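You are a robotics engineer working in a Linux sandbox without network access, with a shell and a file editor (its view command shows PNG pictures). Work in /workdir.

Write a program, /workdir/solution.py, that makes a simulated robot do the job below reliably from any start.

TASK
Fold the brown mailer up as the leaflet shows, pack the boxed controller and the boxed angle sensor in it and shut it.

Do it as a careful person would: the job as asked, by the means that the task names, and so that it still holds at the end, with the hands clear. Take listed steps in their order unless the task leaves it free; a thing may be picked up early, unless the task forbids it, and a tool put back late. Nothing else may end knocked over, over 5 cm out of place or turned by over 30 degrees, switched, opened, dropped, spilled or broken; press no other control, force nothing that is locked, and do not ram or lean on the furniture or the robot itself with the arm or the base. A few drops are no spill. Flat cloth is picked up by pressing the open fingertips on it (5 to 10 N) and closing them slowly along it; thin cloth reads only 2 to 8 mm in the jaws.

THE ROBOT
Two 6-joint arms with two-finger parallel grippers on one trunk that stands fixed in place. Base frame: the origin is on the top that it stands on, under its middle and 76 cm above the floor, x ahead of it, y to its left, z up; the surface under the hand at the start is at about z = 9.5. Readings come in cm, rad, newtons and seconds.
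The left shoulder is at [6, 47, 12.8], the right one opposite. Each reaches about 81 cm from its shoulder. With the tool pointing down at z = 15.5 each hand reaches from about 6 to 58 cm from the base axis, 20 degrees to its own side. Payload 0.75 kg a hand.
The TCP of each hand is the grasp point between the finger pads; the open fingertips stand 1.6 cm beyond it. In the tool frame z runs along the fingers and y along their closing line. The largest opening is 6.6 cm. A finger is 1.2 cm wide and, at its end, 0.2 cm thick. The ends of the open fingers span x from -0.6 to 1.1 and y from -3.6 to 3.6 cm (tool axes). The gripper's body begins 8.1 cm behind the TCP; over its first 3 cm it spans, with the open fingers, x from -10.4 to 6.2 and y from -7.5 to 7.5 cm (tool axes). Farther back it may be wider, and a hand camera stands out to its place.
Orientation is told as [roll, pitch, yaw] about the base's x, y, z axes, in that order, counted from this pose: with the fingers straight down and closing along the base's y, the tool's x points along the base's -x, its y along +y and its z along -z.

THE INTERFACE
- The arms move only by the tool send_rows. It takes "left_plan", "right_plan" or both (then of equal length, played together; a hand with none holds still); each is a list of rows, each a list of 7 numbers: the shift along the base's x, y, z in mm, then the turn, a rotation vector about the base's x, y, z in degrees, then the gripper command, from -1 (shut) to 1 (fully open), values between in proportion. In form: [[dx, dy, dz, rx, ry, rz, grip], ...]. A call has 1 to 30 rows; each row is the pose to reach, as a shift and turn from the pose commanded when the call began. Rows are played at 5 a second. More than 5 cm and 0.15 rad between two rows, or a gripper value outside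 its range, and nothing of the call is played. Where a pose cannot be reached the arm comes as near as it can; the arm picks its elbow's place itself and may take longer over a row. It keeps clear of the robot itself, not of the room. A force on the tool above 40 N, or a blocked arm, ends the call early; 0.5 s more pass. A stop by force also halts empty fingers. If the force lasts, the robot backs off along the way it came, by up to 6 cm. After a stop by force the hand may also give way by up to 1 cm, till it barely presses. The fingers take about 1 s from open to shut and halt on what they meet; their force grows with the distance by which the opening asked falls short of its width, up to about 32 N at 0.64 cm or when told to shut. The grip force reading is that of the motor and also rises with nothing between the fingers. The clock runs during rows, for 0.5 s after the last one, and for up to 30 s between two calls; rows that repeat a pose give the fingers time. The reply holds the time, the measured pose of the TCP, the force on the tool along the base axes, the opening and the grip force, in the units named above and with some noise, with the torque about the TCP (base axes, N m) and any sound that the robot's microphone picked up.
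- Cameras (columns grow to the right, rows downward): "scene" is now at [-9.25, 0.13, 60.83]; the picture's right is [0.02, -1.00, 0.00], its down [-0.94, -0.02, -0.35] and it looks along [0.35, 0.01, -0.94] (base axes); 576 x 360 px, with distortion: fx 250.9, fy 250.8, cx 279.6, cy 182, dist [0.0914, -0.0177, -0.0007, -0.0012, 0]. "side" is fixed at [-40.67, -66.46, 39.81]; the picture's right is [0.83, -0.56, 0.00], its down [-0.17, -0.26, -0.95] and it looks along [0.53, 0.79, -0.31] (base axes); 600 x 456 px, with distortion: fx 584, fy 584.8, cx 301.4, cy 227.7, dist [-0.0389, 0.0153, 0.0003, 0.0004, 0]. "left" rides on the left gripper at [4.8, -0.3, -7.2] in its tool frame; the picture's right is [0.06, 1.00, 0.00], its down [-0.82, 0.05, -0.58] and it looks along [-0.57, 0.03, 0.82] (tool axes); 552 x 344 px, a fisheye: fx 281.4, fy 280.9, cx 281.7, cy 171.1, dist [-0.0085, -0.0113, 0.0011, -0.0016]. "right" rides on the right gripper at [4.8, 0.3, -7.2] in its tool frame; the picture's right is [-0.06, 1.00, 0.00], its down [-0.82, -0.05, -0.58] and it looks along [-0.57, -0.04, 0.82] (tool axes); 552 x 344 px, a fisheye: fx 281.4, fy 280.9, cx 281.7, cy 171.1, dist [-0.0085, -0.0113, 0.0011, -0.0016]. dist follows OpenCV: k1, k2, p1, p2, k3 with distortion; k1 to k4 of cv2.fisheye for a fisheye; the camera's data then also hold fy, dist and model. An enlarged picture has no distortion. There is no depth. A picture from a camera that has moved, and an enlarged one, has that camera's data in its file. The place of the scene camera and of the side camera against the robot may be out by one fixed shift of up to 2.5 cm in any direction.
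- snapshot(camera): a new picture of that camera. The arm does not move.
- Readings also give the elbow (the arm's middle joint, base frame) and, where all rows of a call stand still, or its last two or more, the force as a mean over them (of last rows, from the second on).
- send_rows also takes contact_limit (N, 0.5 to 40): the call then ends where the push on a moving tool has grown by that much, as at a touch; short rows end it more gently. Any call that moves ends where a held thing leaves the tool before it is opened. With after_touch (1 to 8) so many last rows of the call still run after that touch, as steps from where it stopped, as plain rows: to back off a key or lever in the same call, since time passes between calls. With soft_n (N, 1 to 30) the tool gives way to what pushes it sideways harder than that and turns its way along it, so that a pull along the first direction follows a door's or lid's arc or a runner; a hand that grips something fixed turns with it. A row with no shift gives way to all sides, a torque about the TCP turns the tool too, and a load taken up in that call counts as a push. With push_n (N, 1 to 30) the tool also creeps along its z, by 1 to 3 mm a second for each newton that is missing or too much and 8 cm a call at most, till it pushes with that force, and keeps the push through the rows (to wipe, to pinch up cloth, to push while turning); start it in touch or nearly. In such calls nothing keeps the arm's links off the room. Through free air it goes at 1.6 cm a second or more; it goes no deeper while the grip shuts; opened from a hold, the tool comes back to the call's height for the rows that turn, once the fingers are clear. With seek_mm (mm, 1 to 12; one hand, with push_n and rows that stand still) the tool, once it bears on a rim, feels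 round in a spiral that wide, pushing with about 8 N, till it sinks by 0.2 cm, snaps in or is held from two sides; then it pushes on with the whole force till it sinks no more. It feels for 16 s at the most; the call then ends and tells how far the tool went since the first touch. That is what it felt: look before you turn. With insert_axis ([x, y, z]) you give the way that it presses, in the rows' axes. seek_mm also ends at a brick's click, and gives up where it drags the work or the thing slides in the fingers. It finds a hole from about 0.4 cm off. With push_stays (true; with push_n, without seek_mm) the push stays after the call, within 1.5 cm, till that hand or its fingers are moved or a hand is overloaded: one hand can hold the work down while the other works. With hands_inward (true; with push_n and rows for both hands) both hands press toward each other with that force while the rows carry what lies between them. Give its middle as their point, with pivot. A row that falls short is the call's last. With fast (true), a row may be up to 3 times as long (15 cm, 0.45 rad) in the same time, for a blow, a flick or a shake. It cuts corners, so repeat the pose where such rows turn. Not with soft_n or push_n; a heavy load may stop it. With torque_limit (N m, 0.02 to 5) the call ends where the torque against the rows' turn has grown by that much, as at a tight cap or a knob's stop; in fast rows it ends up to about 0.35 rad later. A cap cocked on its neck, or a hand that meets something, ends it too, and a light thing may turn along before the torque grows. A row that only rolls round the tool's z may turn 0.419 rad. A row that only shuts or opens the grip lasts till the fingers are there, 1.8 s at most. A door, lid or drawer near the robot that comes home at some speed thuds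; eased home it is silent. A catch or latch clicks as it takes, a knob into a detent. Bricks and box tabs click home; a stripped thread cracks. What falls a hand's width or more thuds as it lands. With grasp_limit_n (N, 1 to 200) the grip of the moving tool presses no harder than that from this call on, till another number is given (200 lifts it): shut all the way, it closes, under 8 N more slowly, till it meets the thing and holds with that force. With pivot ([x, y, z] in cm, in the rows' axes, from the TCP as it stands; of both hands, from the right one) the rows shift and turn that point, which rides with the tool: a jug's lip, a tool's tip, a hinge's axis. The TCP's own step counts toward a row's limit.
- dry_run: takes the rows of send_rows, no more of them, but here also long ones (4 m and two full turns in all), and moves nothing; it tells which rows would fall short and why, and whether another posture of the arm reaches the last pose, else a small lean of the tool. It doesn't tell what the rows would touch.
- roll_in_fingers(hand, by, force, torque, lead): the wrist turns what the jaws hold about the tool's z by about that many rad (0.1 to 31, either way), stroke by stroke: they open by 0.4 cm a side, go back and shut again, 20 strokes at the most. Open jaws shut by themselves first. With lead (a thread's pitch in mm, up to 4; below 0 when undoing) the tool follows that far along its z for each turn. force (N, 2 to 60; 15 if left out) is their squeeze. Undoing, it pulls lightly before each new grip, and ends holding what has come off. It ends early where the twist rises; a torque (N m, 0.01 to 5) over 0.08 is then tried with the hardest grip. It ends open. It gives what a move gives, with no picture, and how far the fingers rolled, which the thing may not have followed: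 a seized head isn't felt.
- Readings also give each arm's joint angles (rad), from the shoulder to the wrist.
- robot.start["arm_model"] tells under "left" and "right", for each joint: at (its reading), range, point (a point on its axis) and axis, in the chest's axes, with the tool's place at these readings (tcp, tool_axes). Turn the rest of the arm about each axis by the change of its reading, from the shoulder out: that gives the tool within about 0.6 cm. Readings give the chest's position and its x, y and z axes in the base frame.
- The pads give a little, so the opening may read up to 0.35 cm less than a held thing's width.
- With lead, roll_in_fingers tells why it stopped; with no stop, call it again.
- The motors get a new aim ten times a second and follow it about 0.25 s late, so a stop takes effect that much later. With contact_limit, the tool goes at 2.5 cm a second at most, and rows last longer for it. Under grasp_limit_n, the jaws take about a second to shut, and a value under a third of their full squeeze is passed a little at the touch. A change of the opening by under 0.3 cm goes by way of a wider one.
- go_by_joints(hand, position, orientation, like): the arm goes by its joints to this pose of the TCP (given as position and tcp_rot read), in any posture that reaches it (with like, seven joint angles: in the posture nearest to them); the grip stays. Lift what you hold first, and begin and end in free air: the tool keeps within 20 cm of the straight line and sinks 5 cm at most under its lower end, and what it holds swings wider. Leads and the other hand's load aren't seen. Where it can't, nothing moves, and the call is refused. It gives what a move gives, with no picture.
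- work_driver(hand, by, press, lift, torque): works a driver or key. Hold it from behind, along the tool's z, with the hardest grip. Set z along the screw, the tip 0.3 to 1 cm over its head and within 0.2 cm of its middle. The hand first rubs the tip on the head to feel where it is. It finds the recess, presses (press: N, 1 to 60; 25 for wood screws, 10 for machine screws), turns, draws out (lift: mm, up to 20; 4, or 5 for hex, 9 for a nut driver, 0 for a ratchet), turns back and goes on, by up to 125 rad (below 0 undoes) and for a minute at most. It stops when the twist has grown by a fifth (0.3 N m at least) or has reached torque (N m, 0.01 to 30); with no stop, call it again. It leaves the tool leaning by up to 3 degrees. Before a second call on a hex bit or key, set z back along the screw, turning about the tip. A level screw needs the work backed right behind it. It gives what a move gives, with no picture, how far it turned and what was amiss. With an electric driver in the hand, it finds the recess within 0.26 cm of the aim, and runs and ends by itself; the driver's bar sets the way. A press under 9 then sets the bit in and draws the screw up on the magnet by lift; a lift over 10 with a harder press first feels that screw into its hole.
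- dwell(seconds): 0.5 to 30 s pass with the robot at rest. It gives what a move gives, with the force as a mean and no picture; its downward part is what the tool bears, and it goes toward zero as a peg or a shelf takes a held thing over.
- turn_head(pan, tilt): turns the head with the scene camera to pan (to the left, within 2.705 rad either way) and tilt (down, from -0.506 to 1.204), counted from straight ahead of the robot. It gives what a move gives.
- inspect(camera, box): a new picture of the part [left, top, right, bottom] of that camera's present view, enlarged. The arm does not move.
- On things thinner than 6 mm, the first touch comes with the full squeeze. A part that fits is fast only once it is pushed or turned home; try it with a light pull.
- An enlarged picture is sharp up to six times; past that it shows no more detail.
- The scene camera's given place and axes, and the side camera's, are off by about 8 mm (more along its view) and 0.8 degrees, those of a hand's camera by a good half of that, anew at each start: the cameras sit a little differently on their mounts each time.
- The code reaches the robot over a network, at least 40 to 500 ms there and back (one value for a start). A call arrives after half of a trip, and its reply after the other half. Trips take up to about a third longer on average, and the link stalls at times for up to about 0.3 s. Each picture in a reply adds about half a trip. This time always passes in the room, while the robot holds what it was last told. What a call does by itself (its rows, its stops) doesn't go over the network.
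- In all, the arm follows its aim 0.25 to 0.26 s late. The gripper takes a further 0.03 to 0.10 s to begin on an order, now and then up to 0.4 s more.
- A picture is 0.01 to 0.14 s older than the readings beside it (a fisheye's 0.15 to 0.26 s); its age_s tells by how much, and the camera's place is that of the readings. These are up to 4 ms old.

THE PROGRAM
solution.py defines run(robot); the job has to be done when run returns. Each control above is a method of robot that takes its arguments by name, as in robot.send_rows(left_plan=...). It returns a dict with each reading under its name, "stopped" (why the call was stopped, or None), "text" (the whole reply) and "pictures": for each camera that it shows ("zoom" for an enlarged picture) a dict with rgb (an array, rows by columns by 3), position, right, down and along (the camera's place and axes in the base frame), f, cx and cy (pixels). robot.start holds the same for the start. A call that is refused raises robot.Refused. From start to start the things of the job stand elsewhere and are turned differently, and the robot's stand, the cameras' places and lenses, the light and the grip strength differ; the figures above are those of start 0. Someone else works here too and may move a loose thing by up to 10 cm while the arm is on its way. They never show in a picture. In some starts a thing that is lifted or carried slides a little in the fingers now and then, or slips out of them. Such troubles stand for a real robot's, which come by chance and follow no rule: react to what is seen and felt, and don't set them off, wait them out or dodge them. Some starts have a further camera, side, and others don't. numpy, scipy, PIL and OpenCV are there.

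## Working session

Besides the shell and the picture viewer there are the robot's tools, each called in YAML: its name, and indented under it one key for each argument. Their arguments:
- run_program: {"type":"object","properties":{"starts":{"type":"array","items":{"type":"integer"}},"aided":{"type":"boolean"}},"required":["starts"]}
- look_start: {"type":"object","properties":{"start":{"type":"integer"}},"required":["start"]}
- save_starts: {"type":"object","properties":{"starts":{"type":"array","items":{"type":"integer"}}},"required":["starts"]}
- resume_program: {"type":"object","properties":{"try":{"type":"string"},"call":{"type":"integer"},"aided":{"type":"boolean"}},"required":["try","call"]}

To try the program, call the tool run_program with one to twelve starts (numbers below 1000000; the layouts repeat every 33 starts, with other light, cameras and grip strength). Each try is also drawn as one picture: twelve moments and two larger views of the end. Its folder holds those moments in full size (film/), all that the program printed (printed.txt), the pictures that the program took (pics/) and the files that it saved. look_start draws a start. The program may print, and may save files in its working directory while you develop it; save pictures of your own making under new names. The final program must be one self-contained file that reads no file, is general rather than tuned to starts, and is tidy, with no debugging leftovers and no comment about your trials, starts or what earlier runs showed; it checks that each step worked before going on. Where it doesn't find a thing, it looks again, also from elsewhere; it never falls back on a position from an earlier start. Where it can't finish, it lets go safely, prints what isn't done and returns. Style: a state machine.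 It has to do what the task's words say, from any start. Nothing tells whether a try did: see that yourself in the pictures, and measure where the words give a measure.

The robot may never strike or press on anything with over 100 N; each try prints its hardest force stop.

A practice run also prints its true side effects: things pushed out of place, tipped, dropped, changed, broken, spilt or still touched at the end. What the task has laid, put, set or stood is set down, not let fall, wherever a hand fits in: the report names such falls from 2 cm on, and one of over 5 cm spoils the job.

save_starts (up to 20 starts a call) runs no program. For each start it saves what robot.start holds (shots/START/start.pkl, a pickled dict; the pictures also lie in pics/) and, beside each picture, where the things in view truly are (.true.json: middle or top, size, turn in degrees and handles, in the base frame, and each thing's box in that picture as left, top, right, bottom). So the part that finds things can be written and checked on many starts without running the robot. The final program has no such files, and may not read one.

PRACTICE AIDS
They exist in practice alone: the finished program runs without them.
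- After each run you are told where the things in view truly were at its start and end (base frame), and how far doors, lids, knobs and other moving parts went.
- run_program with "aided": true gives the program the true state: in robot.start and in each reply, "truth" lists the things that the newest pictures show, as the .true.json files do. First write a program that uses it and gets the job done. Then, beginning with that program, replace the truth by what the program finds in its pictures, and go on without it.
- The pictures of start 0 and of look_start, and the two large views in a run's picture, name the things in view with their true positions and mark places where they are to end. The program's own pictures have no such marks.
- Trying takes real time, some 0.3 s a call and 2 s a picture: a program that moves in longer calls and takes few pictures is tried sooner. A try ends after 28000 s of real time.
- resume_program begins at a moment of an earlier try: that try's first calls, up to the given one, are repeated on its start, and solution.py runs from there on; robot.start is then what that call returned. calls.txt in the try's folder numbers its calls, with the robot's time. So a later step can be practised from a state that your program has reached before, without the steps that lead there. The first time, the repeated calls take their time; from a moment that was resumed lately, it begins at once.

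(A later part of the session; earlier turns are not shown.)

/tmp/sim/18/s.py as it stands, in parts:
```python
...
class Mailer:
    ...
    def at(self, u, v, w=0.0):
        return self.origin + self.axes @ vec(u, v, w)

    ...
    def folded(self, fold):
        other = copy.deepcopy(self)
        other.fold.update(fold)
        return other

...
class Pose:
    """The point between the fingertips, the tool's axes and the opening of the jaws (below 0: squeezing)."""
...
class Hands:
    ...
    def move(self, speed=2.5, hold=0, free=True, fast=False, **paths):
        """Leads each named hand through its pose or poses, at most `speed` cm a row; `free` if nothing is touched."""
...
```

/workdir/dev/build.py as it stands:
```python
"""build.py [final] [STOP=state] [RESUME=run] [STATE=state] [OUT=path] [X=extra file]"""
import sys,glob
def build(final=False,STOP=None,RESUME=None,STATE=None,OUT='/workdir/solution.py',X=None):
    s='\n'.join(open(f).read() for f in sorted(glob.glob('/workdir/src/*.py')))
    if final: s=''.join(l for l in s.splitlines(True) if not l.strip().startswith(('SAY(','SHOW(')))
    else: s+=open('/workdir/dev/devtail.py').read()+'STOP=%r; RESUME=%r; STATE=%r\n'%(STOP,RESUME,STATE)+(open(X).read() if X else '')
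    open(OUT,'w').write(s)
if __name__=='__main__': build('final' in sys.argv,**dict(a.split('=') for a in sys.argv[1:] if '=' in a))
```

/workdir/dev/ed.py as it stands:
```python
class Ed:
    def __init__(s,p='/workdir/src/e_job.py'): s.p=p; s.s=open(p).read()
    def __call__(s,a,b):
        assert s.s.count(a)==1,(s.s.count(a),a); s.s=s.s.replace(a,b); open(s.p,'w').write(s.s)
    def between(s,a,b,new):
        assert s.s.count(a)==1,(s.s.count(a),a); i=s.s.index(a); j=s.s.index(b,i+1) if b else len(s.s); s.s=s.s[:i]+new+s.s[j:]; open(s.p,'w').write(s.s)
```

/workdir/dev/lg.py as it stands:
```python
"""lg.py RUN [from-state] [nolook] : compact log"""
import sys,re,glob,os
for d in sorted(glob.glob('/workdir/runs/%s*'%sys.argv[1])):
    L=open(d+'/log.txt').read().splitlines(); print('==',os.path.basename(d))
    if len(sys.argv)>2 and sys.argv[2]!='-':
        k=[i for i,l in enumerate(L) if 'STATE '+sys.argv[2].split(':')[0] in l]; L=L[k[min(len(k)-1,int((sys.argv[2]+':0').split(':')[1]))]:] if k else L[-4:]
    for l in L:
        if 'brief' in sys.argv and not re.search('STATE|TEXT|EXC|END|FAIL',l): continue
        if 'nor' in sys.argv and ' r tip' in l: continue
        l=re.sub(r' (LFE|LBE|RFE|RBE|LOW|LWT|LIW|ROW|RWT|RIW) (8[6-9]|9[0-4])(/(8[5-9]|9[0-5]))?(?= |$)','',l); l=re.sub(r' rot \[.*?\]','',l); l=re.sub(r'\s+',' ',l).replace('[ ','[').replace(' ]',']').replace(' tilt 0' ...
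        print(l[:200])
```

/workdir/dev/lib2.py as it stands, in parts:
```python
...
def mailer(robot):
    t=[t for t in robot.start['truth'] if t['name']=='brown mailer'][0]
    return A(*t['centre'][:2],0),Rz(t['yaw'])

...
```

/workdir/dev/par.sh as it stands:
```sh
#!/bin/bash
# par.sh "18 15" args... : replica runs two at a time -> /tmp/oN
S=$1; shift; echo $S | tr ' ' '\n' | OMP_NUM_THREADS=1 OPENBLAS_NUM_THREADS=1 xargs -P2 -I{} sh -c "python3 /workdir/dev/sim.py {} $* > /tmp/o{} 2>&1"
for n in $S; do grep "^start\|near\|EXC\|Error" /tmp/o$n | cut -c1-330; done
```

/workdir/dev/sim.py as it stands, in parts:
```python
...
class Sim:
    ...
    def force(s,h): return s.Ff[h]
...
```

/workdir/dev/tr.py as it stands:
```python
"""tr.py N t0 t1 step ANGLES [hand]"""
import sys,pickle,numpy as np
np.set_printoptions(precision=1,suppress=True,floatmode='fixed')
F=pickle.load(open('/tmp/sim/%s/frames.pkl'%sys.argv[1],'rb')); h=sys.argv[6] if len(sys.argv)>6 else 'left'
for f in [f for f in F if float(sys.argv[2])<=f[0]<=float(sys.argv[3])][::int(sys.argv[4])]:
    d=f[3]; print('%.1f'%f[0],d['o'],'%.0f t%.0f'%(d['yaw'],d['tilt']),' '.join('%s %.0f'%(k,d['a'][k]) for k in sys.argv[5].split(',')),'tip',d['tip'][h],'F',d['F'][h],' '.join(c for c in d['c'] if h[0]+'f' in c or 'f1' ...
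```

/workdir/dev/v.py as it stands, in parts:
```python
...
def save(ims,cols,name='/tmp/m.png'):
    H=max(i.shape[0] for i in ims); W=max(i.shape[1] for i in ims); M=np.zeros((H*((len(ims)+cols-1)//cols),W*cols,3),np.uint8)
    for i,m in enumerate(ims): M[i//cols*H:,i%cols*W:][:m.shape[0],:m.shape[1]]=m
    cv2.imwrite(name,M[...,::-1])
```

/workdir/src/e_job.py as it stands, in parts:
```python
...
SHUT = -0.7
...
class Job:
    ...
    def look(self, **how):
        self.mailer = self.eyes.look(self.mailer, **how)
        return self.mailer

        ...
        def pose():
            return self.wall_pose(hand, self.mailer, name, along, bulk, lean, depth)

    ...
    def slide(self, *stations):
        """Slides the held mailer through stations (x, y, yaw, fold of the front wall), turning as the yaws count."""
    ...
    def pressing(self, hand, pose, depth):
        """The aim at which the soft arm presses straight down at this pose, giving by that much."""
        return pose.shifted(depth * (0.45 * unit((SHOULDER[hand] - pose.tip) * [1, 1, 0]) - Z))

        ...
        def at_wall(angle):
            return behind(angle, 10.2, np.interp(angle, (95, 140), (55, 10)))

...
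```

run_program:
  starts: [6,18,11]
  aided: true

```text
start 6: the program ran to its end; ended at 268 s after 127 calls; force stops 1, the hardest at 47 N; side effects: mailer front is still touched; mailer left front ear is still touched; picture: runs/049_start6/film.png
truly, at the start (base frame, cm): brown mailer middle [10.2, 20.3, 0.1], turned -81.0 degrees; boxed controller middle [19.2, -19.4, 1.4], turned -35.0 degrees; brown mailer inside top [10.6, 20.3, 0.3], turned -81.0 degrees; boxed angle sensor middle [14.2, -26.6, 1.4], turned -35.0 degrees; red crocodile clip middle [40.9, -7.8, 20.3], turned -85.0 degrees; red battery lead middle [34.3, -5.0, 12.0]; lead battery middle [44.3, -8.1, 14.9], turned -85.0 degrees; mailer leaflet middle [48.7, 32.6, 13.3], turned -86.0 degrees; red motor switch middle [28.8, -21.0, 11.8], turned to 12.0 degrees (shut -12.0, open 12.0); black battery lead middle [40.1, -22.7, 13.5]; black switch box middle [28.8, -21.0, 10.5], turned -90.0 degrees; grey usb plug middle [47.6, -19.5, 11.7], turned 75.0 degrees; grey usb cable middle [49.0, -1.1, 4.1]; loose-ended white wire middle [40.4, -27.4, 12.0]; blue controller board middle [46.9, -24.5, 14.4], turned 57.0 degrees; thin red wire middle [42.2, -27.9, 11.8]
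truly, at the end (base frame, cm): brown mailer middle [8.7, 16.1, 0.2], turned -12.0 degrees; boxed controller middle [19.2, -19.4, 1.4], turned -35.0 degrees; brown mailer inside top [8.8, 16.5, 0.3], turned -12.0 degrees; boxed angle sensor middle [14.2, -26.6, 1.4], turned -35.0 degrees; brown mailer left front ear middle [-0.1, 15.2, 3.0], turned to 77.5 degrees (shut 90.0, open 0.0); brown mailer right front ear middle [17.5, 9.4, 3.2], turned to 0.0 degrees (shut 90.0, open 0.0); brown mailer left back ear middle [0.4, 21.9, 3.4], turned to 51.3 degrees (shut 90.0, open 0.0); brown mailer front wall middle [7.7, 11.5, 3.3], turned to 92.5 degrees (shut 90.0, open 0.0); brown mailer left outer wall middle [-2.4, 18.4, 0.1], turned to 0.4 degrees (shut 90.0, open 0.0); brown mailer right outer wall middle [19.8, 13.8, 0.3], turned to 0.4 degrees (shut 90.0, open 0.0); brown mailer left lid wing middle [0.8, 25.2, 10.8], turned to 0.4 degrees (shut 90.0, open 0.0); brown mailer back wall middle [9.8, 21.6, 3.2], turned to 77.0 degrees (shut 90.0, open 0.0); brown mailer left wall top middle [-5.8, 19.1, 0.1], turned to 2.6 degrees (shut 90.0, open 0.0); brown mailer right wall top middle [23.1, 13.1, 0.3], turned to 0.0 degrees (shut 90.0, open 0.0); brown mailer lid middle [10.1, 23.3, 10.9], turned to 0.2 degrees (shut 90.0, open 0.0); brown mailer right back ear middle [19.6, 20.4, 2.9], turned to -26.2 degrees (shut 90.0, open 0.0)
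truly, parts that move: red motor switch turns from -12 (shut) to 12 (open) degrees: 12 at the start, 12 to 12 on the way, 12 at the end; brown mailer left lid wing turns from 90 (shut) to 0 (open) degrees: 0 at the start, 0 to 0.5 on the way, 0.4 at the end; brown mailer tuck flap turns from 90 (shut) to 0 (open) degrees: -0 at the start, -0 to 3.8 on the way, 0.7 at the end; brown mailer right inner wall turns from 90 (shut) to 0 (open) degrees: -0 at the start, -0 to -0 on the way, -0 at the end; brown mailer left back ear turns from 90 (shut) to 0 (open) degrees: 0 at the start, -71.3 to 95.1 on the way, 51.3 at the end; brown mailer back wall turns from 90 (shut) to 0 (open) degrees: -0 at the start, -0 to 163.5 on the way, 77 at the end; brown mailer lid turns from 90 (shut) to 0 (open) degrees: -0 at the start, -2.9 to 9.4 on the way, 0.2 at the end; brown mailer left outer wall turns from 90 (shut) to 0 (open) degrees: -0 at the start, -0.1 to 89.7 on the way, 0.4 at the end
EXC <run_path>.Failed: the move was stopped: stopped in row 7 (left hand): the force on the tool passed its limit at 47 N (the readings are from after the stop); the commanded pose is now the measured one | 1262:run > 1167:roll_side > 600:move > 628:play

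start 18: the program ran to its end; ended at 275 s after 127 calls; force stops 1, the hardest at 47 N; side effects: mailer front is still touched; mailer left front ear is still touched; picture: runs/049_start18/film.png
truly, at the start (base frame, cm): brown mailer middle [10.4, 21.0, 0.1], turned -68.0 degrees; boxed controller middle [8.6, -22.5, 1.4], turned -96.0 degrees; brown mailer inside top [10.8, 21.2, 0.3], turned -68.0 degrees; boxed angle sensor middle [-0.1, -21.6, 1.4], turned -96.0 degrees; red battery lead middle [34.3, -5.0, 12.0]; red crocodile clip middle [40.9, -7.8, 20.3], turned -85.0 degrees; lead battery middle [44.3, -8.1, 14.9], turned -85.0 degrees; brown mailer right inner wall middle [17.2, 4.3, 0.1], turned to -0.0 degrees (shut 90.0, open 0.0); red motor switch middle [28.8, -21.0, 11.8], turned to 12.0 degrees (shut -12.0, open 12.0); brown mailer right wall top middle [15.9, 7.3, 0.1], turned to -0.0 degrees (shut 90.0, open 0.0); black switch box middle [28.8, -21.0, 10.5], turned -90.0 degrees; brown mailer right back ear middle [21.4, 14.7, 0.1], turned to 0.0 degrees (shut 90.0, open 0.0); brown mailer right lid wing middle [28.7, 18.1, 0.1], turned to 0.0 degrees (shut 90.0, open 0.0); grey usb cable middle [49.0, -1.1, 4.1]; brown mailer right outer wall middle [14.6, 10.5, 0.1], turned to -0.0 degrees (shut 90.0, open 0.0); black battery lead middle [40.1, -22.7, 13.5]
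truly, at the end (base frame, cm): brown mailer middle [9.7, 16.4, 0.2], turned -13.0 degrees; boxed controller middle [8.6, -22.5, 1.4], turned -96.0 degrees; brown mailer inside top [9.8, 16.8, 0.4], turned -13.0 degrees; boxed angle sensor middle [-0.1, -21.6, 1.4], turned -96.0 degrees; brown mailer right front ear middle [18.4, 9.6, 3.3], turned to 0.0 degrees (shut 90.0, open 0.0); brown mailer left front ear middle [0.9, 15.7, 3.0], turned to 78.3 degrees (shut 90.0, open 0.0); brown mailer left back ear middle [1.5, 22.3, 3.4], turned to 51.4 degrees (shut 90.0, open 0.0); brown mailer front wall middle [8.6, 11.8, 3.3], turned to 92.4 degrees (shut 90.0, open 0.0); brown mailer left outer wall middle [-1.4, 18.9, 0.2], turned to 1.3 degrees (shut 90.0, open 0.0); brown mailer right outer wall middle [20.8, 13.9, 0.4], turned to 0.7 degrees (shut 90.0, open 0.0); brown mailer left lid wing middle [1.9, 25.7, 10.8], turned to 0.3 degrees (shut 90.0, open 0.0); brown mailer back wall middle [10.9, 21.9, 3.3], turned to 76.9 degrees (shut 90.0, open 0.0); brown mailer left wall top middle [-4.7, 19.7, 0.2], turned to 1.1 degrees (shut 90.0, open 0.0); brown mailer right wall top middle [24.1, 13.2, 0.5], turned to 0.0 degrees (shut 90.0, open 0.0); brown mailer lid middle [11.2, 23.6, 10.9], turned to 0.4 degrees (shut 90.0, open 0.0); brown mailer right back ear middle [20.7, 20.6, 3.0], turned to -26.3 degrees (shut 90.0, open 0.0)
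truly, parts that move: brown mailer right inner wall turns from 90 (shut) to 0 (open) degrees: -0 at the start, -0 to -0 on the way, 0 at the end; red motor switch turns from -12 (shut) to 12 (open) degrees: 12 at the start, 12 to 12 on the way, 12 at the end; brown mailer right wall top turns from 90 (shut) to 0 (open) degrees: -0 at the start, -0 to -0 on the way, 0 at the end; brown mailer right back ear turns from 90 (shut) to 0 (open) degrees: 0 at the start, -72.3 to 0.1 on the way, -26.3 at the end; brown mailer right lid wing turns from 90 (shut) to 0 (open) degrees: 0 at the start, 0 to 0.1 on the way, 0.1 at the end; brown mailer right outer wall turns from 90 (shut) to 0 (open) degrees: -0 at the start, -0 to 0.7 on the way, 0.7 at the end; brown mailer right front ear turns from 90 (shut) to 0 (open) degrees: -0 at the start, -0 to -0 on the way, 0 at the end; brown mailer back wall turns from 90 (shut) to 0 (open) degrees: -0 at the start, -0 to 163.4 on the way, 76.9 at the end
EXC <run_path>.Failed: the move was stopped: stopped in row 7 (left hand): the force on the tool passed its limit at 47 N (the readings are from after the stop); the commanded pose is now the measured one | 1262:run > 1167:roll_side > 600:move > 628:play

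start 11: the program ran to its end; ended at 151 s after 62 calls; force stops 1, the hardest at 48 N; side effects: mailer back is still touched; mailer left inner is still touched; picture: runs/049_start11/film.png
truly, at the start (base frame, cm): brown mailer middle [8.5, 23.3, 0.1], turned -108.0 degrees; boxed controller middle [13.6, -16.5, 1.4], turned -96.0 degrees; brown mailer inside top [8.9, 23.2, 0.3], turned -108.0 degrees; boxed angle sensor middle [5.0, -15.5, 1.4], turned -96.0 degrees; black sensor wire middle [46.6, -41.9, 15.7]; white sensor cable middle [36.1, -39.7, 11.2]; yellow motor wire middle [43.8, -37.4, 12.4]; white motor wire middle [43.4, -36.7, 12.9]; long rod middle [46.8, -42.4, 32.3], turned to 97.0 degrees (shut 0.0, open 97.0); motor rig middle [45.3, -26.4, 20.3], turned -90.0 degrees; black test lead middle [31.9, -34.3, 11.1]; wire-frame motor driver middle [42.6, -31.3, 11.4], turned -90.0 degrees; black crocodile clip middle [36.7, -29.5, 12.6], turned -90.0 degrees; black crocodile clip middle [39.6, -27.1, 13.3], turned -90.0 degrees; mailer leaflet middle [51.4, 42.0, 13.3], turned -93.0 degrees; yellow pointer middle [38.7, -24.0, 14.1], turned to 97.0 degrees (shut 0.0, open 140.0)
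truly, at the end (base frame, cm): brown mailer middle [10.9, 22.6, 0.1], turned 89.0 degrees; boxed controller middle [13.6, -16.5, 1.4], turned -96.0 degrees; brown mailer inside top [10.5, 22.6, 0.3], turned 89.0 degrees; boxed angle sensor middle [5.0, -15.5, 1.4], turned -96.0 degrees; brown mailer left inner wall middle [10.5, 4.5, 0.1], turned to 0.3 degrees (shut 90.0, open 0.0); brown mailer left wall top middle [10.6, 7.9, 0.1], turned to -0.3 degrees (shut 90.0, open 0.0); brown mailer back wall middle [8.7, 22.7, 1.8], turned to 148.4 degrees (shut 90.0, open 0.0); brown mailer left outer wall middle [10.6, 11.3, 0.1], turned to 0.0 degrees (shut 90.0, open 0.0); brown mailer lid middle [15.5, 22.5, 5.8], turned to 1.6 degrees (shut 90.0, open 0.0); brown mailer front wall middle [17.0, 22.5, 3.0], turned to 67.6 degrees (shut 90.0, open 0.0); brown mailer left back ear middle [7.9, 12.8, 2.4], turned to -22.4 degrees (shut 90.0, open 0.0); brown mailer left lid wing middle [15.2, 13.0, 5.8], turned to 0.3 degrees (shut 90.0, open 0.0); brown mailer left front ear middle [16.7, 12.4, 2.9], turned to -0.8 degrees (shut 90.0, open 0.0); brown mailer tuck flap middle [22.0, 22.3, 9.5], turned to 0.8 degrees (shut 90.0, open 0.0); brown mailer right lid wing middle [15.7, 32.0, 5.8], turned to 0.6 degrees (shut 90.0, open 0.0); brown mailer right back ear middle [8.4, 32.6, 2.4], turned to -22.4 degrees (shut 90.0, open 0.0)
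truly, parts that move: long rod turns from 0 (shut) to 97 (open) degrees: 97 at the start, 97 to 97 on the way, 97 at the end; yellow pointer turns from 0 (shut) to 140 (open) degrees: 97 at the start, 97 to 97 on the way, 97 at the end; red motor switch turns from -12 (shut) to 12 (open) degrees: 12 at the start, 12 to 12 on the way, 12 at the end; brown mailer left back ear turns from 90 (shut) to 0 (open) degrees: 0 at the start, -22.4 to 0.3 on the way, -22.4 at the end; brown mailer left outer wall turns from 90 (shut) to 0 (open) degrees: -0 at the start, -0.3 to 0.3 on the way, 0 at the end; brown mailer left lid wing turns from 90 (shut) to 0 (open) degrees: 0 at the start, 0 to 0.3 on the way, 0.3 at the end; brown mailer left wall top turns from 90 (shut) to 0 (open) degrees: -0 at the start, -0.5 to -0 on the way, -0.3 at the end; brown mailer back wall turns from 90 (shut) to 0 (open) degrees: -0 at the start, -0.1 to 148.5 on the way, 148.4 at the end
EXC <run_path>.Failed: the move was stopped: stopped in row 18 (left hand): the force on the tool passed its limit at 48 N (the readings are from after the stop); the commanded pose is now the measured one | 1262:run > 1031:fold_back > 600:move > 628:play
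```

```bash
cd /workdir; python3 dev/lg.py 049_start6 fold_back nor | cut -c1-200; for s in 18 11; do echo == $s; python3 dev/lg.py 049_start$s fold_back nor | grep "crease\|PEEK\|TEXT\|EXC\|pressed\|END" | cut -c1-200; done
```

```text
== 049_start6
121 #58 STATE fold_back
130 #63 look 358 0.91 at [10.56 22.39 0.1] yaw 89.7 err [0.06 0.29 -0.] -0.3 FW 60/61
146 #69 look 239 0.96 at [10.92 22.81 0.1] yaw 88.2 err [0.02 0.31 0.] 0.2 FW 60/60 BW 137/136 L 8/9
152 #71 crease l tip [10.81 19.52 3.03] err [-0.14 -0.64 1.86] F [0.6 1. 17.6] w 0.11
153 #72 crease l tip [10.96 19.55 2.76] err [0.07 -0.96 2.39] F [4.5 2.6 25.4] w 0.11
154 #73 crease l tip [11.14 19.54 2.32] err [0.32 -1.33 2.75] F [7.5 0.3 25.8] w 0.11
156 #74 crease l tip [11.02 19.58 1.74] err [0.26 -1.6 2.89] F [7.3 -3.8 21.2] w 0.0
168 #81 look 281 0.95 at [11.81 22.74 0.1] yaw 85.5 err [0.01 0.34 -0.] -0.5 FW 45 BW 94/94 LBE -36/-35 RBE -34/-35
168 #81 STATE turn_to_left_side
175 #84 look 278 0.94 at [11.81 22.75 0.1] yaw 85.5 err [0.01 0.35 -0.] -0.5 FW 45/46 BW 94/94 LBE -36 RBE -34
180 #86 hold l tip [18.25 25.61 2.81] err [-0.94 0.43 0.43] F [-0.6 0. 0.9] w 0.16
193 #90 STATE hold_for_side
200 #95 look 371 0.90 at [8.98 17.19 0.1] yaw -13.0 err [0.08 0.49 0.] 0.0 FW 59/61 BW 87/86 LBE -35 RBE -35
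208 #100 look 219 0.66 at [8.52 16.5 0.1] yaw -12.1 err [0.22 0.4 -0.3] -1.1 tilt 2 FW 88/85 BW 86/85 LBE -35 RBE -36/-33
208 #100 STATE fold_ears
221 #104 ear l tip [2.79 15.01 1.8] err [0.08 0.56 0.3] F [0.5 2.5 1.8] w 0.0
224 #107 look 373 0.95 at [8.94 16.38 0.1] yaw -12.1 err [0.14 0.38 -0.1] -0.1 tilt 1 FW 86/84 BW 85 LFE 82/72 LBE -35/-35 RBE -35/-33
233 #109 ear l tip [3.89 20.8 1.82] err [-0.59 0.17 0.32] F [-10.8 -1. 3.5] w 0.0
236 #112 look 338 0.91 at [8.99 16.36 0.1] yaw -12.3 err [0.09 0.36 -0.2] -0.3 tilt 1 FW 86/84 BW 87 LFE 82/71 LBE 82/51 RBE -34/-33
236 #112 STATE raise_side
252 #119 up l tip [3.98 17.28 13.22] err [-0.07 0.03 -0.18] F [-2.9 -4.3 -0.5] w 6.61
255 #122 look 459 0.90 at [8.74 16.36 0.11] yaw -12.3 err [0.04 0.36 0.01] -0.3 FW 85/85 BW 76/75 LFE 82 LBE 82 LOW 38/36 RBE -34/-23
255 #122 STATE roll_side
257 #124 look 201 0.69 at [8.79 16.64 0.1] yaw -12.0 err [0.09 0.34 0.] -0.0 FW 90/90 BW 76/76 LFE 82/76 LBE 82 LOW 38 RBE -34/-23
267 #127 TEXT ['stopped in row 7 (left hand): the force on the tool passed its limit at 47 N (the readings are from after the stop); the commanded pose is now the measured one']
267 #127 EXC <run_path>.Failed: the move was stopped: stopped in row 7 (left hand): the force on the tool passed its limit at 47 N (the readings are from after the stop); the commanded pose is now the
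== 18
156 #71 crease l tip [9.95 19.36 2.92] err [-0.35 -0.69 1.75] F [-0.5 -0.1 18.5] w 0.03
157 #72 crease l tip [10.1 19.32 2.57] err [-0.14 -1.08 2.2] F [1.4 -0.4 25.9] w 0.02
158 #73 crease l tip [10.17 19.32 2.22] err [-0.02 -1.44 2.65] F [3.8 -0.7 24.9] w 0.0
160 #74 crease l tip [10.07 19.41 1.65] err [-0.07 -1.63 2.7] F [3.4 -2.7 18.5] w 0.0
275 #127 TEXT ['stopped in row 7 (left hand): the force on the tool passed its limit at 47 N (the readings are from after the stop); the commanded pose is now the measured one']
275 #127 EXC <run_path>.Failed: the move was stopped: stopped in row 7 (left hand): the force on the tool passed its limit at 47 N (the readings are from after the stop); the commanded pose is now the
== 11
151 #62 TEXT ['stopped in row 18 (left hand): the force on the tool passed its limit at 48 N (the readings are from after the stop); the commanded pose is now the measured one']
151 #62 EXC <run_path>.Failed: the move was stopped: stopped in row 18 (left hand): the force on the tool passed its limit at 48 N (the readings are from after the stop); the commanded pose is now the
```

```bash
cd /workdir && python3 dev/lg.py 049_start11 fold_front | cut -c1-220; ls runs/049_start11/film runs/049_start11/ ; tail -3 runs/049_start11/calls.txt; python3 dev/lg.py 049_start6 fold_front | head -8 | cut -c1-200;  python3 dev/lg.py 046_start6 fold_front | head -8 | cut -c1-200
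```

```text
== 049_start11
79 #37 STATE fold_front
84 #40 look 336 0.91 at [-1.19 20.55 0.1] yaw -108.4 err [-0.59 0.15 0.] -0.4
92 #42 hold l tip [-8.83 19.72 2.41] err [0.08 -0.24 0.01] F [0.6 0.2 -2.1] w 0.18
95 #44 look 248 0.95 at [-0.71 20.18 0.32] yaw -108.9 err [-0.61 0.08 0.12] 0.1 tilt 1 FW 90/87
95 #44 hold l tip [-6.45 18.97 3.77] err [0.24 -0.04 -0.08] F [-1. -3.8 1.1] w 0.14
118 #50 look 366 0.92 at [9.65 22.58 0.1] yaw 90.7 err [-0.65 0.18 0.] -0.3 FW 68/68
118 #50 STATE fold_back
128 #55 look 365 0.94 at [9.64 22.59 0.1] yaw 90.7 err [-0.66 0.19 0.] -0.3 FW 68/68
133 #57 press r tip [8.39 6.27 0.1] err [0.06 0.2 0.7] F [1.4 -1.4 7.7] w 0.0
145 #61 look 221 0.95 at [10.13 22.77 0.1] yaw 89.2 err [-0.67 0.17 0.] 0.2 FW 68/68 BW 138/136 L 8/9
151 #62 TEXT ['stopped in row 18 (left hand): the force on the tool passed its limit at 48 N (the readings are from after the stop); the commanded pose is now the measured one']
151 #62 EXC <run_path>.Failed: the move was stopped: stopped in row 18 (left hand): the force on the tool passed its limit at 48 N (the readings are from after the stop); the commanded pose is now the
runs/049_start11/:
calls.txt
film
film.png
log.txt
looks
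pics
printed.txt
solution.py
state.pkl

runs/049_start11/film:
00_0s.png
01_8s.png
02_24s.png
03_38s.png
04_51s.png
05_62s.png
06_81s.png
07_95s.png
08_110s.png
09_125s.png
10_143s.png
11_151s.png
60 144.6 s send_rows
61 145.0 s inspect
62 150.6 s send_rows
== 049_start6
82 #45 STATE fold_front
86 #48 look 358 0.92 at [-0.55 17.82 0.1] yaw -84.0 err [0.15 0.42 -0.] -0.0
98 #50 hold l tip [-8.1 19.79 2.54] err [-0.13 -0.27 0.14] F [0.1 0.7 -0.6] w 0.7
101 #52 look 253 0.94 at [0.64 17.6 0.32] yaw -83.7 err [0.04 0.4 -0.08] -0.7 tilt 4 FW 90/71
101 #52 hold l tip [-5.68 19.98 4.26] err [-0.01 -0.06 0.09] F [-2.2 -2.5 0.] w 0.62
121 #58 look 366 0.92 at [10.56 22.39 0.1] yaw 89.7 err [0.06 0.29 -0.] -0.3 FW 60/61
121 #58 STATE fold_back
== 046_start6
83 #45 STATE fold_front
87 #48 look 359 0.93 at [-1.1 17.61 0.1] yaw -85.3 err [0.1 0.41 -0.] -0.3
99 #50 hold l tip [-8.64 19.76 2.53] err [-0.17 -0.25 0.14] F [-0.1 -0.3 -1.7] w 0.74
102 #52 look 244 0.91 at [0.12 17.41 0.34] yaw -84.9 err [0.02 0.41 -0.06] 0.1 tilt 3 FW 90/72
102 #52 hold l tip [-6.16 19.89 4.25] err [0.04 -0.07 0.08] F [-1.8 -2.9 0.7] w 0.61
123 #58 look 369 0.92 at [10.54 22.1 0.1] yaw 89.8 err [0.04 0.3 -0.] -0.2 FW 65/65
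123 #58 STATE fold_back
```

```bash
cd /workdir && python3 -c "
from PIL import Image
im=Image.open('runs/049_start11/film/11_151s.png'); print(im.size); im.resize((800,int(800*im.size[1]/im.size[0]))).save('/tmp/m.png')"
```

```text
(640, 400)
```

View /tmp/m.png

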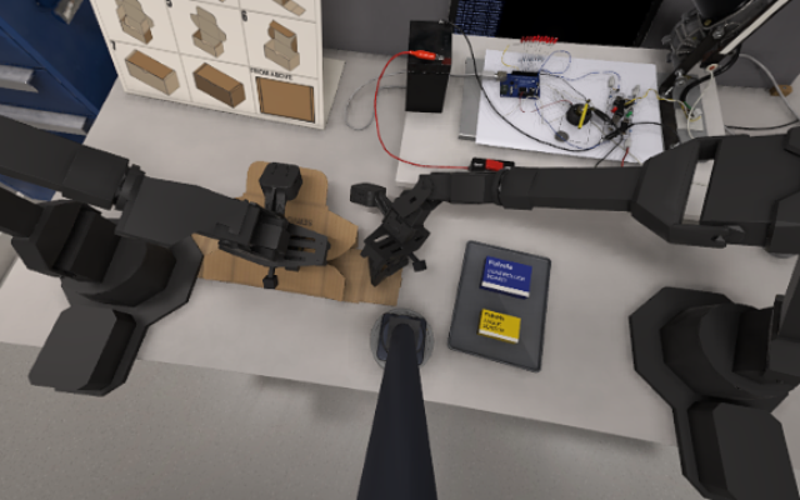

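```bash
cd /workdir && python3 - <<'EOF'
import sys; sys.path.insert(0,'/workdir/dev')
from ed import Ed
e=Ed()
e("""[at_wall(angle) for angle in (140, 148, 156, 165)])
        depth = 0
        while self.hands['left'].pose.tip[2] > 1.75 and depth < 3:
            depth += min(0.8, self.hands['left'].pose.tip[2] - 1.6)
            self.hands.move(speed=0.5, free=False, left=self.pressing('left', at_wall(165), depth))
""","""[at_wall(140)])
        self.hands.move(speed=0.3, free=False, left=[at_wall(angle) for angle in (148, 157)])
        SHOW('crease', 'left')
        depth = 0
        while self.hands['left'].pose.tip[2] > 2.4 and depth < 3 and self.hands['left'].force[2] < 32:
            depth += min(0.5, self.hands['left'].pose.tip[2] - 2.15)
            self.hands.move(speed=0.25, free=False, left=self.pressing('left', at_wall(157), depth))
""")
e("np.r_[160:84:-8]","np.r_[156:84:-8]")
e("{'back wall': 97, 'lid': 0, 'tuck flap': 0, 'left back ear': -36, 'right back ear': -36}","{'back wall': 91, 'lid': 0, 'tuck flap': 0, 'left back ear': -27, 'right back ear': -27}")
e("np.interp(angle, (0, 70, 120), (1.0, 2.1, 1.4))","np.interp(angle, (20, 120), (0.9, 1.7))")
e("""        self.mailer = self.mailer.folded({f'{self.side} outer wall': 47})
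        self.look(loose={f'{self.side} outer wall': 20}, hands=['left'])
        return 'roll_side'
""","""        self.mailer = self.mailer.folded({f'{self.side} outer wall': 42})
        self.look(loose={f'{self.side} outer wall': 20, 'back wall': 6}, hands=['left'])
        return 'straighten_back' if self.side == 'left' else 'roll_side'

    def straighten_back(self):
        \"\"\"Nudges the lid forward by its wing, for a back wall that leans outward lifts its ear into the roll's way.\"\"\"
        axes = self.hands['left'].aim.axes
        path = [Pose(self.mailer.at(*point), axes, SHUT) for point in
                ((-17, 0, 13), (-16, 10, 13), (-10.5, 10.5, 11), (-10.5, 3.2, 11), (-11, 5.5, 11.3), (-16, 5.5, 14))]
        self.hands.move(speed=3, left=path[:3])
        self.hands.move(speed=1, free=False, left=path[3:])
        self.mailer = self.mailer.folded({'back wall': 90})
        self.look(loose={'back wall': 6, 'front wall': 5})
        return 'roll_side'
""")
e("self.slide((9, 16.2, -13, 88))","self.slide((9, 16.2, -13, 86))")
EOF
dev/par.sh "18" resume=fold_back stop=turn_to_right_side; grep -A8 straighten_back /tmp/o18 | cut -c1-200
```

```text
start 18 t 222 peak 25 {'name': 'brown mailer', 'centre': [9.0, 16.0, 0.1], 'yaw': -12.9, 'tilt': 0} FW 83 BW 85 RBE -16 LFE 88 LBE 89 LOW 88 LWT 86 LIW 84 LLWi 3 {'left'}
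  near tuck flap/right rail -0.0 @164-164
  near postclamp/left d405 1.0 @203-206; 1.6 @208-208
  near post/left d405 1.5 @214-220
187 #110 STATE straighten_back
194 #113   look 308 0.94 at [ 9.25 16.08  0.1 ] yaw -13.3 err [ 0.05 -0.02  0.  ] -0.1 tilt 0 FW 85/85 BW 83/83 LFE 82/78 LBE 82/76 LOW 41/40 RBE -17/-16
194 #113 STATE roll_side
195 #115   look 294 0.93 at [ 9.24 16.07  0.1 ] yaw -13.2 err [ 0.04 -0.03  0.  ] -0.1 tilt 0 FW 90/91 BW 82/82 LFE 82/85 LBE 82/75 LOW 41/40 RBE -18/-16
206 #118 TEXT ['a click']
206 #118   squeezed l tip [ 1.47 17.73  2.85] err [ 0.09  0.02 -0.08] rot [ 0.09 -0.22  0.04] F [-0.1  0.3 -4.8] w 0.78
206 #118   squeezed r tip [14.09 10.06  3.85] err [0.36 0.29 1.06] rot [ 1.4   0.66 -0.66] F [-0.3 -0.8  0.1] w 0.2
206 #120   PEEK squeezed ([9.2, 16.2, 0.4], -13.6, 2) FW 91 BW 84 RBE -16 LFE 89 LBE 89 LOW 90 LWT 92 LIW 89 LLWi 3
207 #121   dragged l tip [ 1.48 18.08  1.61] err [-0.01 -0.29  0.18] rot [-0.68 -0.    0.08] F [-0.4 -3.1  7.4] w 0.82
```

```bash
cd /workdir && python3 dev/tr.py 18 189.5 194 2 BW,L,LLWi,LBE left | cut -c1-160; python3 dev/build.py STOP=turn_to_pack
```

```text
189.6 [ 9.3 16.1  0.1] -13 t0 BW 82 L -0 LLWi -0 LBE 75 tip [-11.7  10.3  11.5] F [-0.0 -0.0 -0.0] LBE/LOW lf1/lf-1
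190.3 [ 9.3 16.1  0.1] -13 t0 BW 82 L -0 LLWi -0 LBE 75 tip [-10.4  10.0  11.1] F [-0.0 -0.0 -0.0] LBE/LOW lf1/lf-1
190.7 [ 9.2 16.1  0.1] -13 t0 BW 85 L 1 LLWi 1 LBE 78 tip [-10.5   8.1  11.0] F [-0.2  0.2  0.1] LBE/LOW LFE/LOW lf1/lf-1
191.1 [ 9.2 16.1  0.1] -13 t0 BW 91 L 2 LLWi 3 LBE 86 tip [-10.5   6.3  11.0] F [-0.6  0.6  1.1] LBE/LOW LFE/LOW LLWi/lf1 lf1/lf-1
191.5 [ 9.2 16.1  0.2] -13 t1 BW 93 L 7 LLWi 8 LBE 88 tip [-10.5   4.8  10.9] F [-0.3  1.6  1.5] LBE/LOW LFE/LOW LLWi/lf1 floor/LBE lf1/lf-1
191.9 [ 9.2 16.0  0.4] -13 t3 BW 93 L 7 LLWi 13 LBE 88 tip [-10.4   4.2  10.6] F [0.7 1.7 1.8] LBE/LOW LFE/LOW LLWi/lf1 floor/LBE lf1/lf-1
192.3 [ 9.2 16.1  0.2] -13 t1 BW 93 L 2 LLWi 6 LBE 88 tip [-10.9   5.4  11.1] F [-0.3  0.7  0.1] LLWi/lf1 floor/LBE lf1/lf-1
192.7 [ 9.2 16.1  0.1] -13 t0 BW 91 L 0 LLWi 4 LBE 85 tip [-12.2   5.5  12.0] F [0.0 0.1 0.0] LBE/LOW lf1/lf-1
193.1 [ 9.2 16.1  0.1] -13 t0 BW 85 L -0 LLWi 3 LBE 78 tip [-13.9   5.4  12.9] F [0.0 0.0 0.0] LBE/LOW lf1/lf-1
193.5 [ 9.2 16.1  0.1] -13 t0 BW 83 L -0 LLWi 3 LBE 77 tip [-15.6   5.5  13.8] F [0.0 0.0 0.0] lf1/lf-1
```

run_program:
  starts: [6,18,11]
  aided: true

```text
start 6: the program ran to its end; ended at 262 s after 128 calls; force stops 0; side effects: mailer front is still touched; picture: runs/050_start6/film.png
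truly, at the start (base frame, cm): brown mailer middle [10.2, 20.3, 0.1], turned -81.0 degrees; boxed controller middle [19.2, -19.4, 1.4], turned -35.0 degrees; brown mailer inside top [10.6, 20.3, 0.3], turned -81.0 degrees; boxed angle sensor middle [14.2, -26.6, 1.4], turned -35.0 degrees; red crocodile clip middle [40.9, -7.8, 20.3], turned -85.0 degrees; red battery lead middle [34.3, -5.0, 12.0]; lead battery middle [44.3, -8.1, 14.9], turned -85.0 degrees; mailer leaflet middle [48.7, 32.6, 13.3], turned -86.0 degrees; red motor switch middle [28.8, -21.0, 11.8], turned to 12.0 degrees (shut -12.0, open 12.0); black battery lead middle [40.1, -22.7, 13.5]; black switch box middle [28.8, -21.0, 10.5], turned -90.0 degrees; grey usb plug middle [47.6, -19.5, 11.7], turned 75.0 degrees; grey usb cable middle [49.0, -1.1, 4.1]; loose-ended white wire middle [40.4, -27.4, 12.0]; blue controller board middle [46.9, -24.5, 14.4], turned 57.0 degrees; thin red wire middle [42.2, -27.9, 11.8]
truly, at the end (base frame, cm): brown mailer middle [9.5, 15.9, 0.1], turned -13.0 degrees; boxed controller middle [19.2, -19.4, 1.4], turned -35.0 degrees; brown mailer inside top [9.6, 16.3, 0.3], turned -13.0 degrees; boxed angle sensor middle [14.2, -26.6, 1.4], turned -35.0 degrees; brown mailer right front ear middle [18.1, 8.6, 3.1], turned to -0.1 degrees (shut 90.0, open 0.0); brown mailer front wall middle [8.3, 10.9, 3.2], turned to 83.9 degrees (shut 90.0, open 0.0); brown mailer left lid wing middle [1.3, 22.7, 11.1], turned to 2.8 degrees (shut 90.0, open 0.0); brown mailer right outer wall middle [20.5, 13.4, 0.2], turned to 0.5 degrees (shut 90.0, open 0.0); brown mailer right wall top middle [23.9, 12.6, 0.2], turned to 0.0 degrees (shut 90.0, open 0.0); brown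 mailer right back ear middle [20.4, 19.3, 3.1], turned to -22.0 degrees (shut 90.0, open 0.0); brown mailer right lid wing middle [19.8, 18.5, 11.1], turned to 0.3 degrees (shut 90.0, open 0.0); brown mailer back wall middle [10.6, 20.7, 3.3], turned to 89.5 degrees (shut 90.0, open 0.0); brown mailer left inner wall middle [-7.7, 19.9, 3.0], turned to 1.3 degrees (shut 90.0, open 0.0); brown mailer lid middle [10.6, 20.7, 11.1], turned to 1.4 degrees (shut 90.0, open 0.0); brown mailer right inner wall middle [27.1, 11.9, 0.2], turned to 0.0 degrees (shut 90.0, open 0.0); brown mailer left wall top middle [-4.7, 19.2, 1.7], turned to 9.1 degrees (shut 90.0, open 0.0)
truly, parts that move: red motor switch turns from -12 (shut) to 12 (open) degrees: 12 at the start, 12 to 12 on the way, 12 at the end; brown mailer left lid wing turns from 90 (shut) to 0 (open) degrees: 0 at the start, 0 to 2.8 on the way, 2.8 at the end; brown mailer tuck flap turns from 90 (shut) to 0 (open) degrees: -0 at the start, -0 to 3.9 on the way, 0.7 at the end; brown mailer right inner wall turns from 90 (shut) to 0 (open) degrees: -0 at the start, -0 to -0 on the way, 0 at the end; brown mailer left back ear turns from 90 (shut) to 0 (open) degrees: 0 at the start, -56.3 to 148.1 on the way, 76 at the end; brown mailer back wall turns from 90 (shut) to 0 (open) degrees: -0 at the start, -0 to 159.2 on the way, 89.5 at the end; brown mailer lid turns from 90 (shut) to 0 (open) degrees: -0 at the start, -1.9 to 9.3 on the way, 1.4 at the end; brown mailer left outer wall turns from 90 (shut) to 0 (open) degrees: -0 at the start, -0.4 to 85 on the way, 38.5 at the end
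EXC <run_path>.Failed: the mailer is not to be made out in the pictures | 1275:run > 1140:straighten_back > 779:look > 755:look

start 18: the program ran to its end; ended at 279 s after 130 calls; force stops 1, the hardest at 46 N; side effects: mailer front is still touched; mailer left front ear is still touched; picture: runs/050_start18/film.png
truly, at the start (base frame, cm): brown mailer middle [10.4, 21.0, 0.1], turned -68.0 degrees; boxed controller middle [8.6, -22.5, 1.4], turned -96.0 degrees; brown mailer inside top [10.8, 21.2, 0.3], turned -68.0 degrees; boxed angle sensor middle [-0.1, -21.6, 1.4], turned -96.0 degrees; red battery lead middle [34.3, -5.0, 12.0]; red crocodile clip middle [40.9, -7.8, 20.3], turned -85.0 degrees; lead battery middle [44.3, -8.1, 14.9], turned -85.0 degrees; brown mailer right inner wall middle [17.2, 4.3, 0.1], turned to -0.0 degrees (shut 90.0, open 0.0); red motor switch middle [28.8, -21.0, 11.8], turned to 12.0 degrees (shut -12.0, open 12.0); brown mailer right wall top middle [15.9, 7.3, 0.1], turned to -0.0 degrees (shut 90.0, open 0.0); black switch box middle [28.8, -21.0, 10.5], turned -90.0 degrees; brown mailer right back ear middle [21.4, 14.7, 0.1], turned to 0.0 degrees (shut 90.0, open 0.0); brown mailer right lid wing middle [28.7, 18.1, 0.1], turned to 0.0 degrees (shut 90.0, open 0.0); grey usb cable middle [49.0, -1.1, 4.1]; brown mailer right outer wall middle [14.6, 10.5, 0.1], turned to -0.0 degrees (shut 90.0, open 0.0); black battery lead middle [40.1, -22.7, 13.5]
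truly, at the end (base frame, cm): brown mailer middle [10.2, 16.3, 0.1], turned -14.0 degrees; boxed controller middle [8.6, -22.5, 1.4], turned -96.0 degrees; brown mailer inside top [10.3, 16.7, 0.3], turned -14.0 degrees; boxed angle sensor middle [-0.1, -21.6, 1.4], turned -96.0 degrees; brown mailer left front ear middle [1.4, 15.8, 3.0], turned to 77.0 degrees (shut 90.0, open 0.0); brown mailer right front ear middle [18.8, 9.2, 3.1], turned to -0.0 degrees (shut 90.0, open 0.0); brown mailer left back ear middle [2.8, 21.1, 3.1], turned to 77.5 degrees (shut 90.0, open 0.0); brown mailer front wall middle [9.0, 11.7, 3.2], turned to 92.1 degrees (shut 90.0, open 0.0); brown mailer left lid wing middle [2.2, 23.3, 11.1], turned to 2.1 degrees (shut 90.0, open 0.0); brown mailer left outer wall middle [-0.8, 19.1, 0.3], turned to 2.7 degrees (shut 90.0, open 0.0); brown mailer right outer wall middle [21.2, 13.5, 0.1], turned to 0.3 degrees (shut 90.0, open 0.0); brown mailer back wall middle [11.4, 21.1, 3.3], turned to 89.4 degrees (shut 90.0, open 0.0); brown mailer lid middle [11.4, 21.0, 11.1], turned to 1.4 degrees (shut 90.0, open 0.0); brown mailer left wall top middle [-4.1, 19.9, 0.4], turned to 1.1 degrees (shut 90.0, open 0.0); brown mailer right wall top middle [24.5, 12.7, 0.2], turned to 0.0 degrees (shut 90.0, open 0.0); brown mailer right back ear middle [21.2, 19.3, 3.1], turned to -18.3 degrees (shut 90.0, open 0.0)
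truly, parts that move: brown mailer right inner wall turns from 90 (shut) to 0 (open) degrees: -0 at the start, -0 to -0 on the way, 0 at the end; red motor switch turns from -12 (shut) to 12 (open) degrees: 12 at the start, 12 to 12 on the way, 12 at the end; brown mailer right wall top turns from 90 (shut) to 0 (open) degrees: -0 at the start, -0 to -0 on the way, 0 at the end; brown mailer right back ear turns from 90 (shut) to 0 (open) degrees: 0 at the start, -48.4 to 0.1 on the way, -18.3 at the end; brown mailer right lid wing turns from 90 (shut) to 0 (open) degrees: 0 at the start, 0 to 0.1 on the way, 0.1 at the end; brown mailer right outer wall turns from 90 (shut) to 0 (open) degrees: -0 at the start, -0 to 0.4 on the way, 0.3 at the end; brown mailer right front ear turns from 90 (shut) to 0 (open) degrees: -0 at the start, -0 to -0 on the way, -0 at the end; brown mailer back wall turns from 90 (shut) to 0 (open) degrees: -0 at the start, -0 to 157 on the way, 89.4 at the end
EXC <run_path>.Failed: the move was stopped: stopped in row 7 (left hand): the force on the tool passed its limit at 46 N (the readings are from after the stop); the commanded pose is now the measured one | 1275:run > 1180:roll_side > 600:move > 628:play

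start 11: the program ran to its end; ended at 282 s after 122 calls; force stops 0; side effects: mailer front is still touched; picture: runs/050_start11/film.png
truly, at the start (base frame, cm): brown mailer middle [8.5, 23.3, 0.1], turned -108.0 degrees; boxed controller middle [13.6, -16.5, 1.4], turned -96.0 degrees; brown mailer inside top [8.9, 23.2, 0.3], turned -108.0 degrees; boxed angle sensor middle [5.0, -15.5, 1.4], turned -96.0 degrees; black sensor wire middle [46.6, -41.9, 15.7]; white sensor cable middle [36.1, -39.7, 11.2]; yellow motor wire middle [43.8, -37.4, 12.4]; white motor wire middle [43.4, -36.7, 12.9]; long rod middle [46.8, -42.4, 32.3], turned to 97.0 degrees (shut 0.0, open 97.0); motor rig middle [45.3, -26.4, 20.3], turned -90.0 degrees; black test lead middle [31.9, -34.3, 11.1]; wire-frame motor driver middle [42.6, -31.3, 11.4], turned -90.0 degrees; black crocodile clip middle [36.7, -29.5, 12.6], turned -90.0 degrees; black crocodile clip middle [39.6, -27.1, 13.3], turned -90.0 degrees; mailer leaflet middle [51.4, 42.0, 13.3], turned -93.0 degrees; yellow pointer middle [38.7, -24.0, 14.1], turned to 97.0 degrees (shut 0.0, open 140.0)
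truly, at the end (base frame, cm): brown mailer middle [10.1, 16.4, 0.1], turned -14.0 degrees; boxed controller middle [13.6, -16.5, 1.4], turned -96.0 degrees; brown mailer inside top [10.2, 16.8, 0.3], turned -14.0 degrees; boxed angle sensor middle [5.0, -15.5, 1.4], turned -96.0 degrees; brown mailer right front ear middle [18.7, 9.3, 3.1], turned to 0.0 degrees (shut 90.0, open 0.0); brown mailer front wall middle [8.9, 11.7, 3.2], turned to 90.3 degrees (shut 90.0, open 0.0); brown mailer right outer wall middle [21.1, 13.7, 0.2], turned to 0.5 degrees (shut 90.0, open 0.0); brown mailer left lid wing middle [1.9, 23.0, 11.1], turned to 1.4 degrees (shut 90.0, open 0.0); brown mailer right wall top middle [24.4, 12.9, 0.2], turned to 0.0 degrees (shut 90.0, open 0.0); brown mailer right back ear middle [21.0, 19.4, 3.1], turned to -20.9 degrees (shut 90.0, open 0.0); brown mailer right lid wing middle [20.4, 18.5, 11.1], turned to 0.2 degrees (shut 90.0, open 0.0); brown mailer back wall middle [11.2, 21.0, 3.3], turned to 91.2 degrees (shut 90.0, open 0.0); brown mailer lid middle [11.1, 20.8, 11.1], turned to 1.4 degrees (shut 90.0, open 0.0); brown mailer right inner wall middle [27.6, 12.1, 0.2], turned to -0.0 degrees (shut 90.0, open 0.0); brown mailer left inner wall middle [-7.4, 20.6, 1.9], turned to 1.3 degrees (shut 90.0, open 0.0); brown mailer left wall top middle [-4.2, 19.9, 1.2], turned to 1.2 degrees (shut 90.0, open 0.0)
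truly, parts that move: long rod turns from 0 (shut) to 97 (open) degrees: 97 at the start, 97 to 97 on the way, 97 at the end; yellow pointer turns from 0 (shut) to 140 (open) degrees: 97 at the start, 97 to 97 on the way, 97 at the end; red motor switch turns from -12 (shut) to 12 (open) degrees: 12 at the start, 12 to 12 on the way, 12 at the end; brown mailer left back ear turns from 90 (shut) to 0 (open) degrees: 0 at the start, -53.8 to 152.6 on the way, 79.4 at the end; brown mailer left outer wall turns from 90 (shut) to 0 (open) degrees: -0 at the start, -0 to 89.9 on the way, 41.5 at the end; brown mailer left lid wing turns from 90 (shut) to 0 (open) degrees: 0 at the start, 0 to 1.4 on the way, 1.4 at the end; brown mailer left wall top turns from 90 (shut) to 0 (open) degrees: -0 at the start, -0.5 to 6.9 on the way, 1.2 at the end; brown mailer back wall turns from 90 (shut) to 0 (open) degrees: -0 at the start, -0 to 158.3 on the way, 91.2 at the end
EXC <run_path>.Failed: the mailer is not to be made out in the pictures | 1275:run > 1167:roll_side > 779:look > 755:look
```

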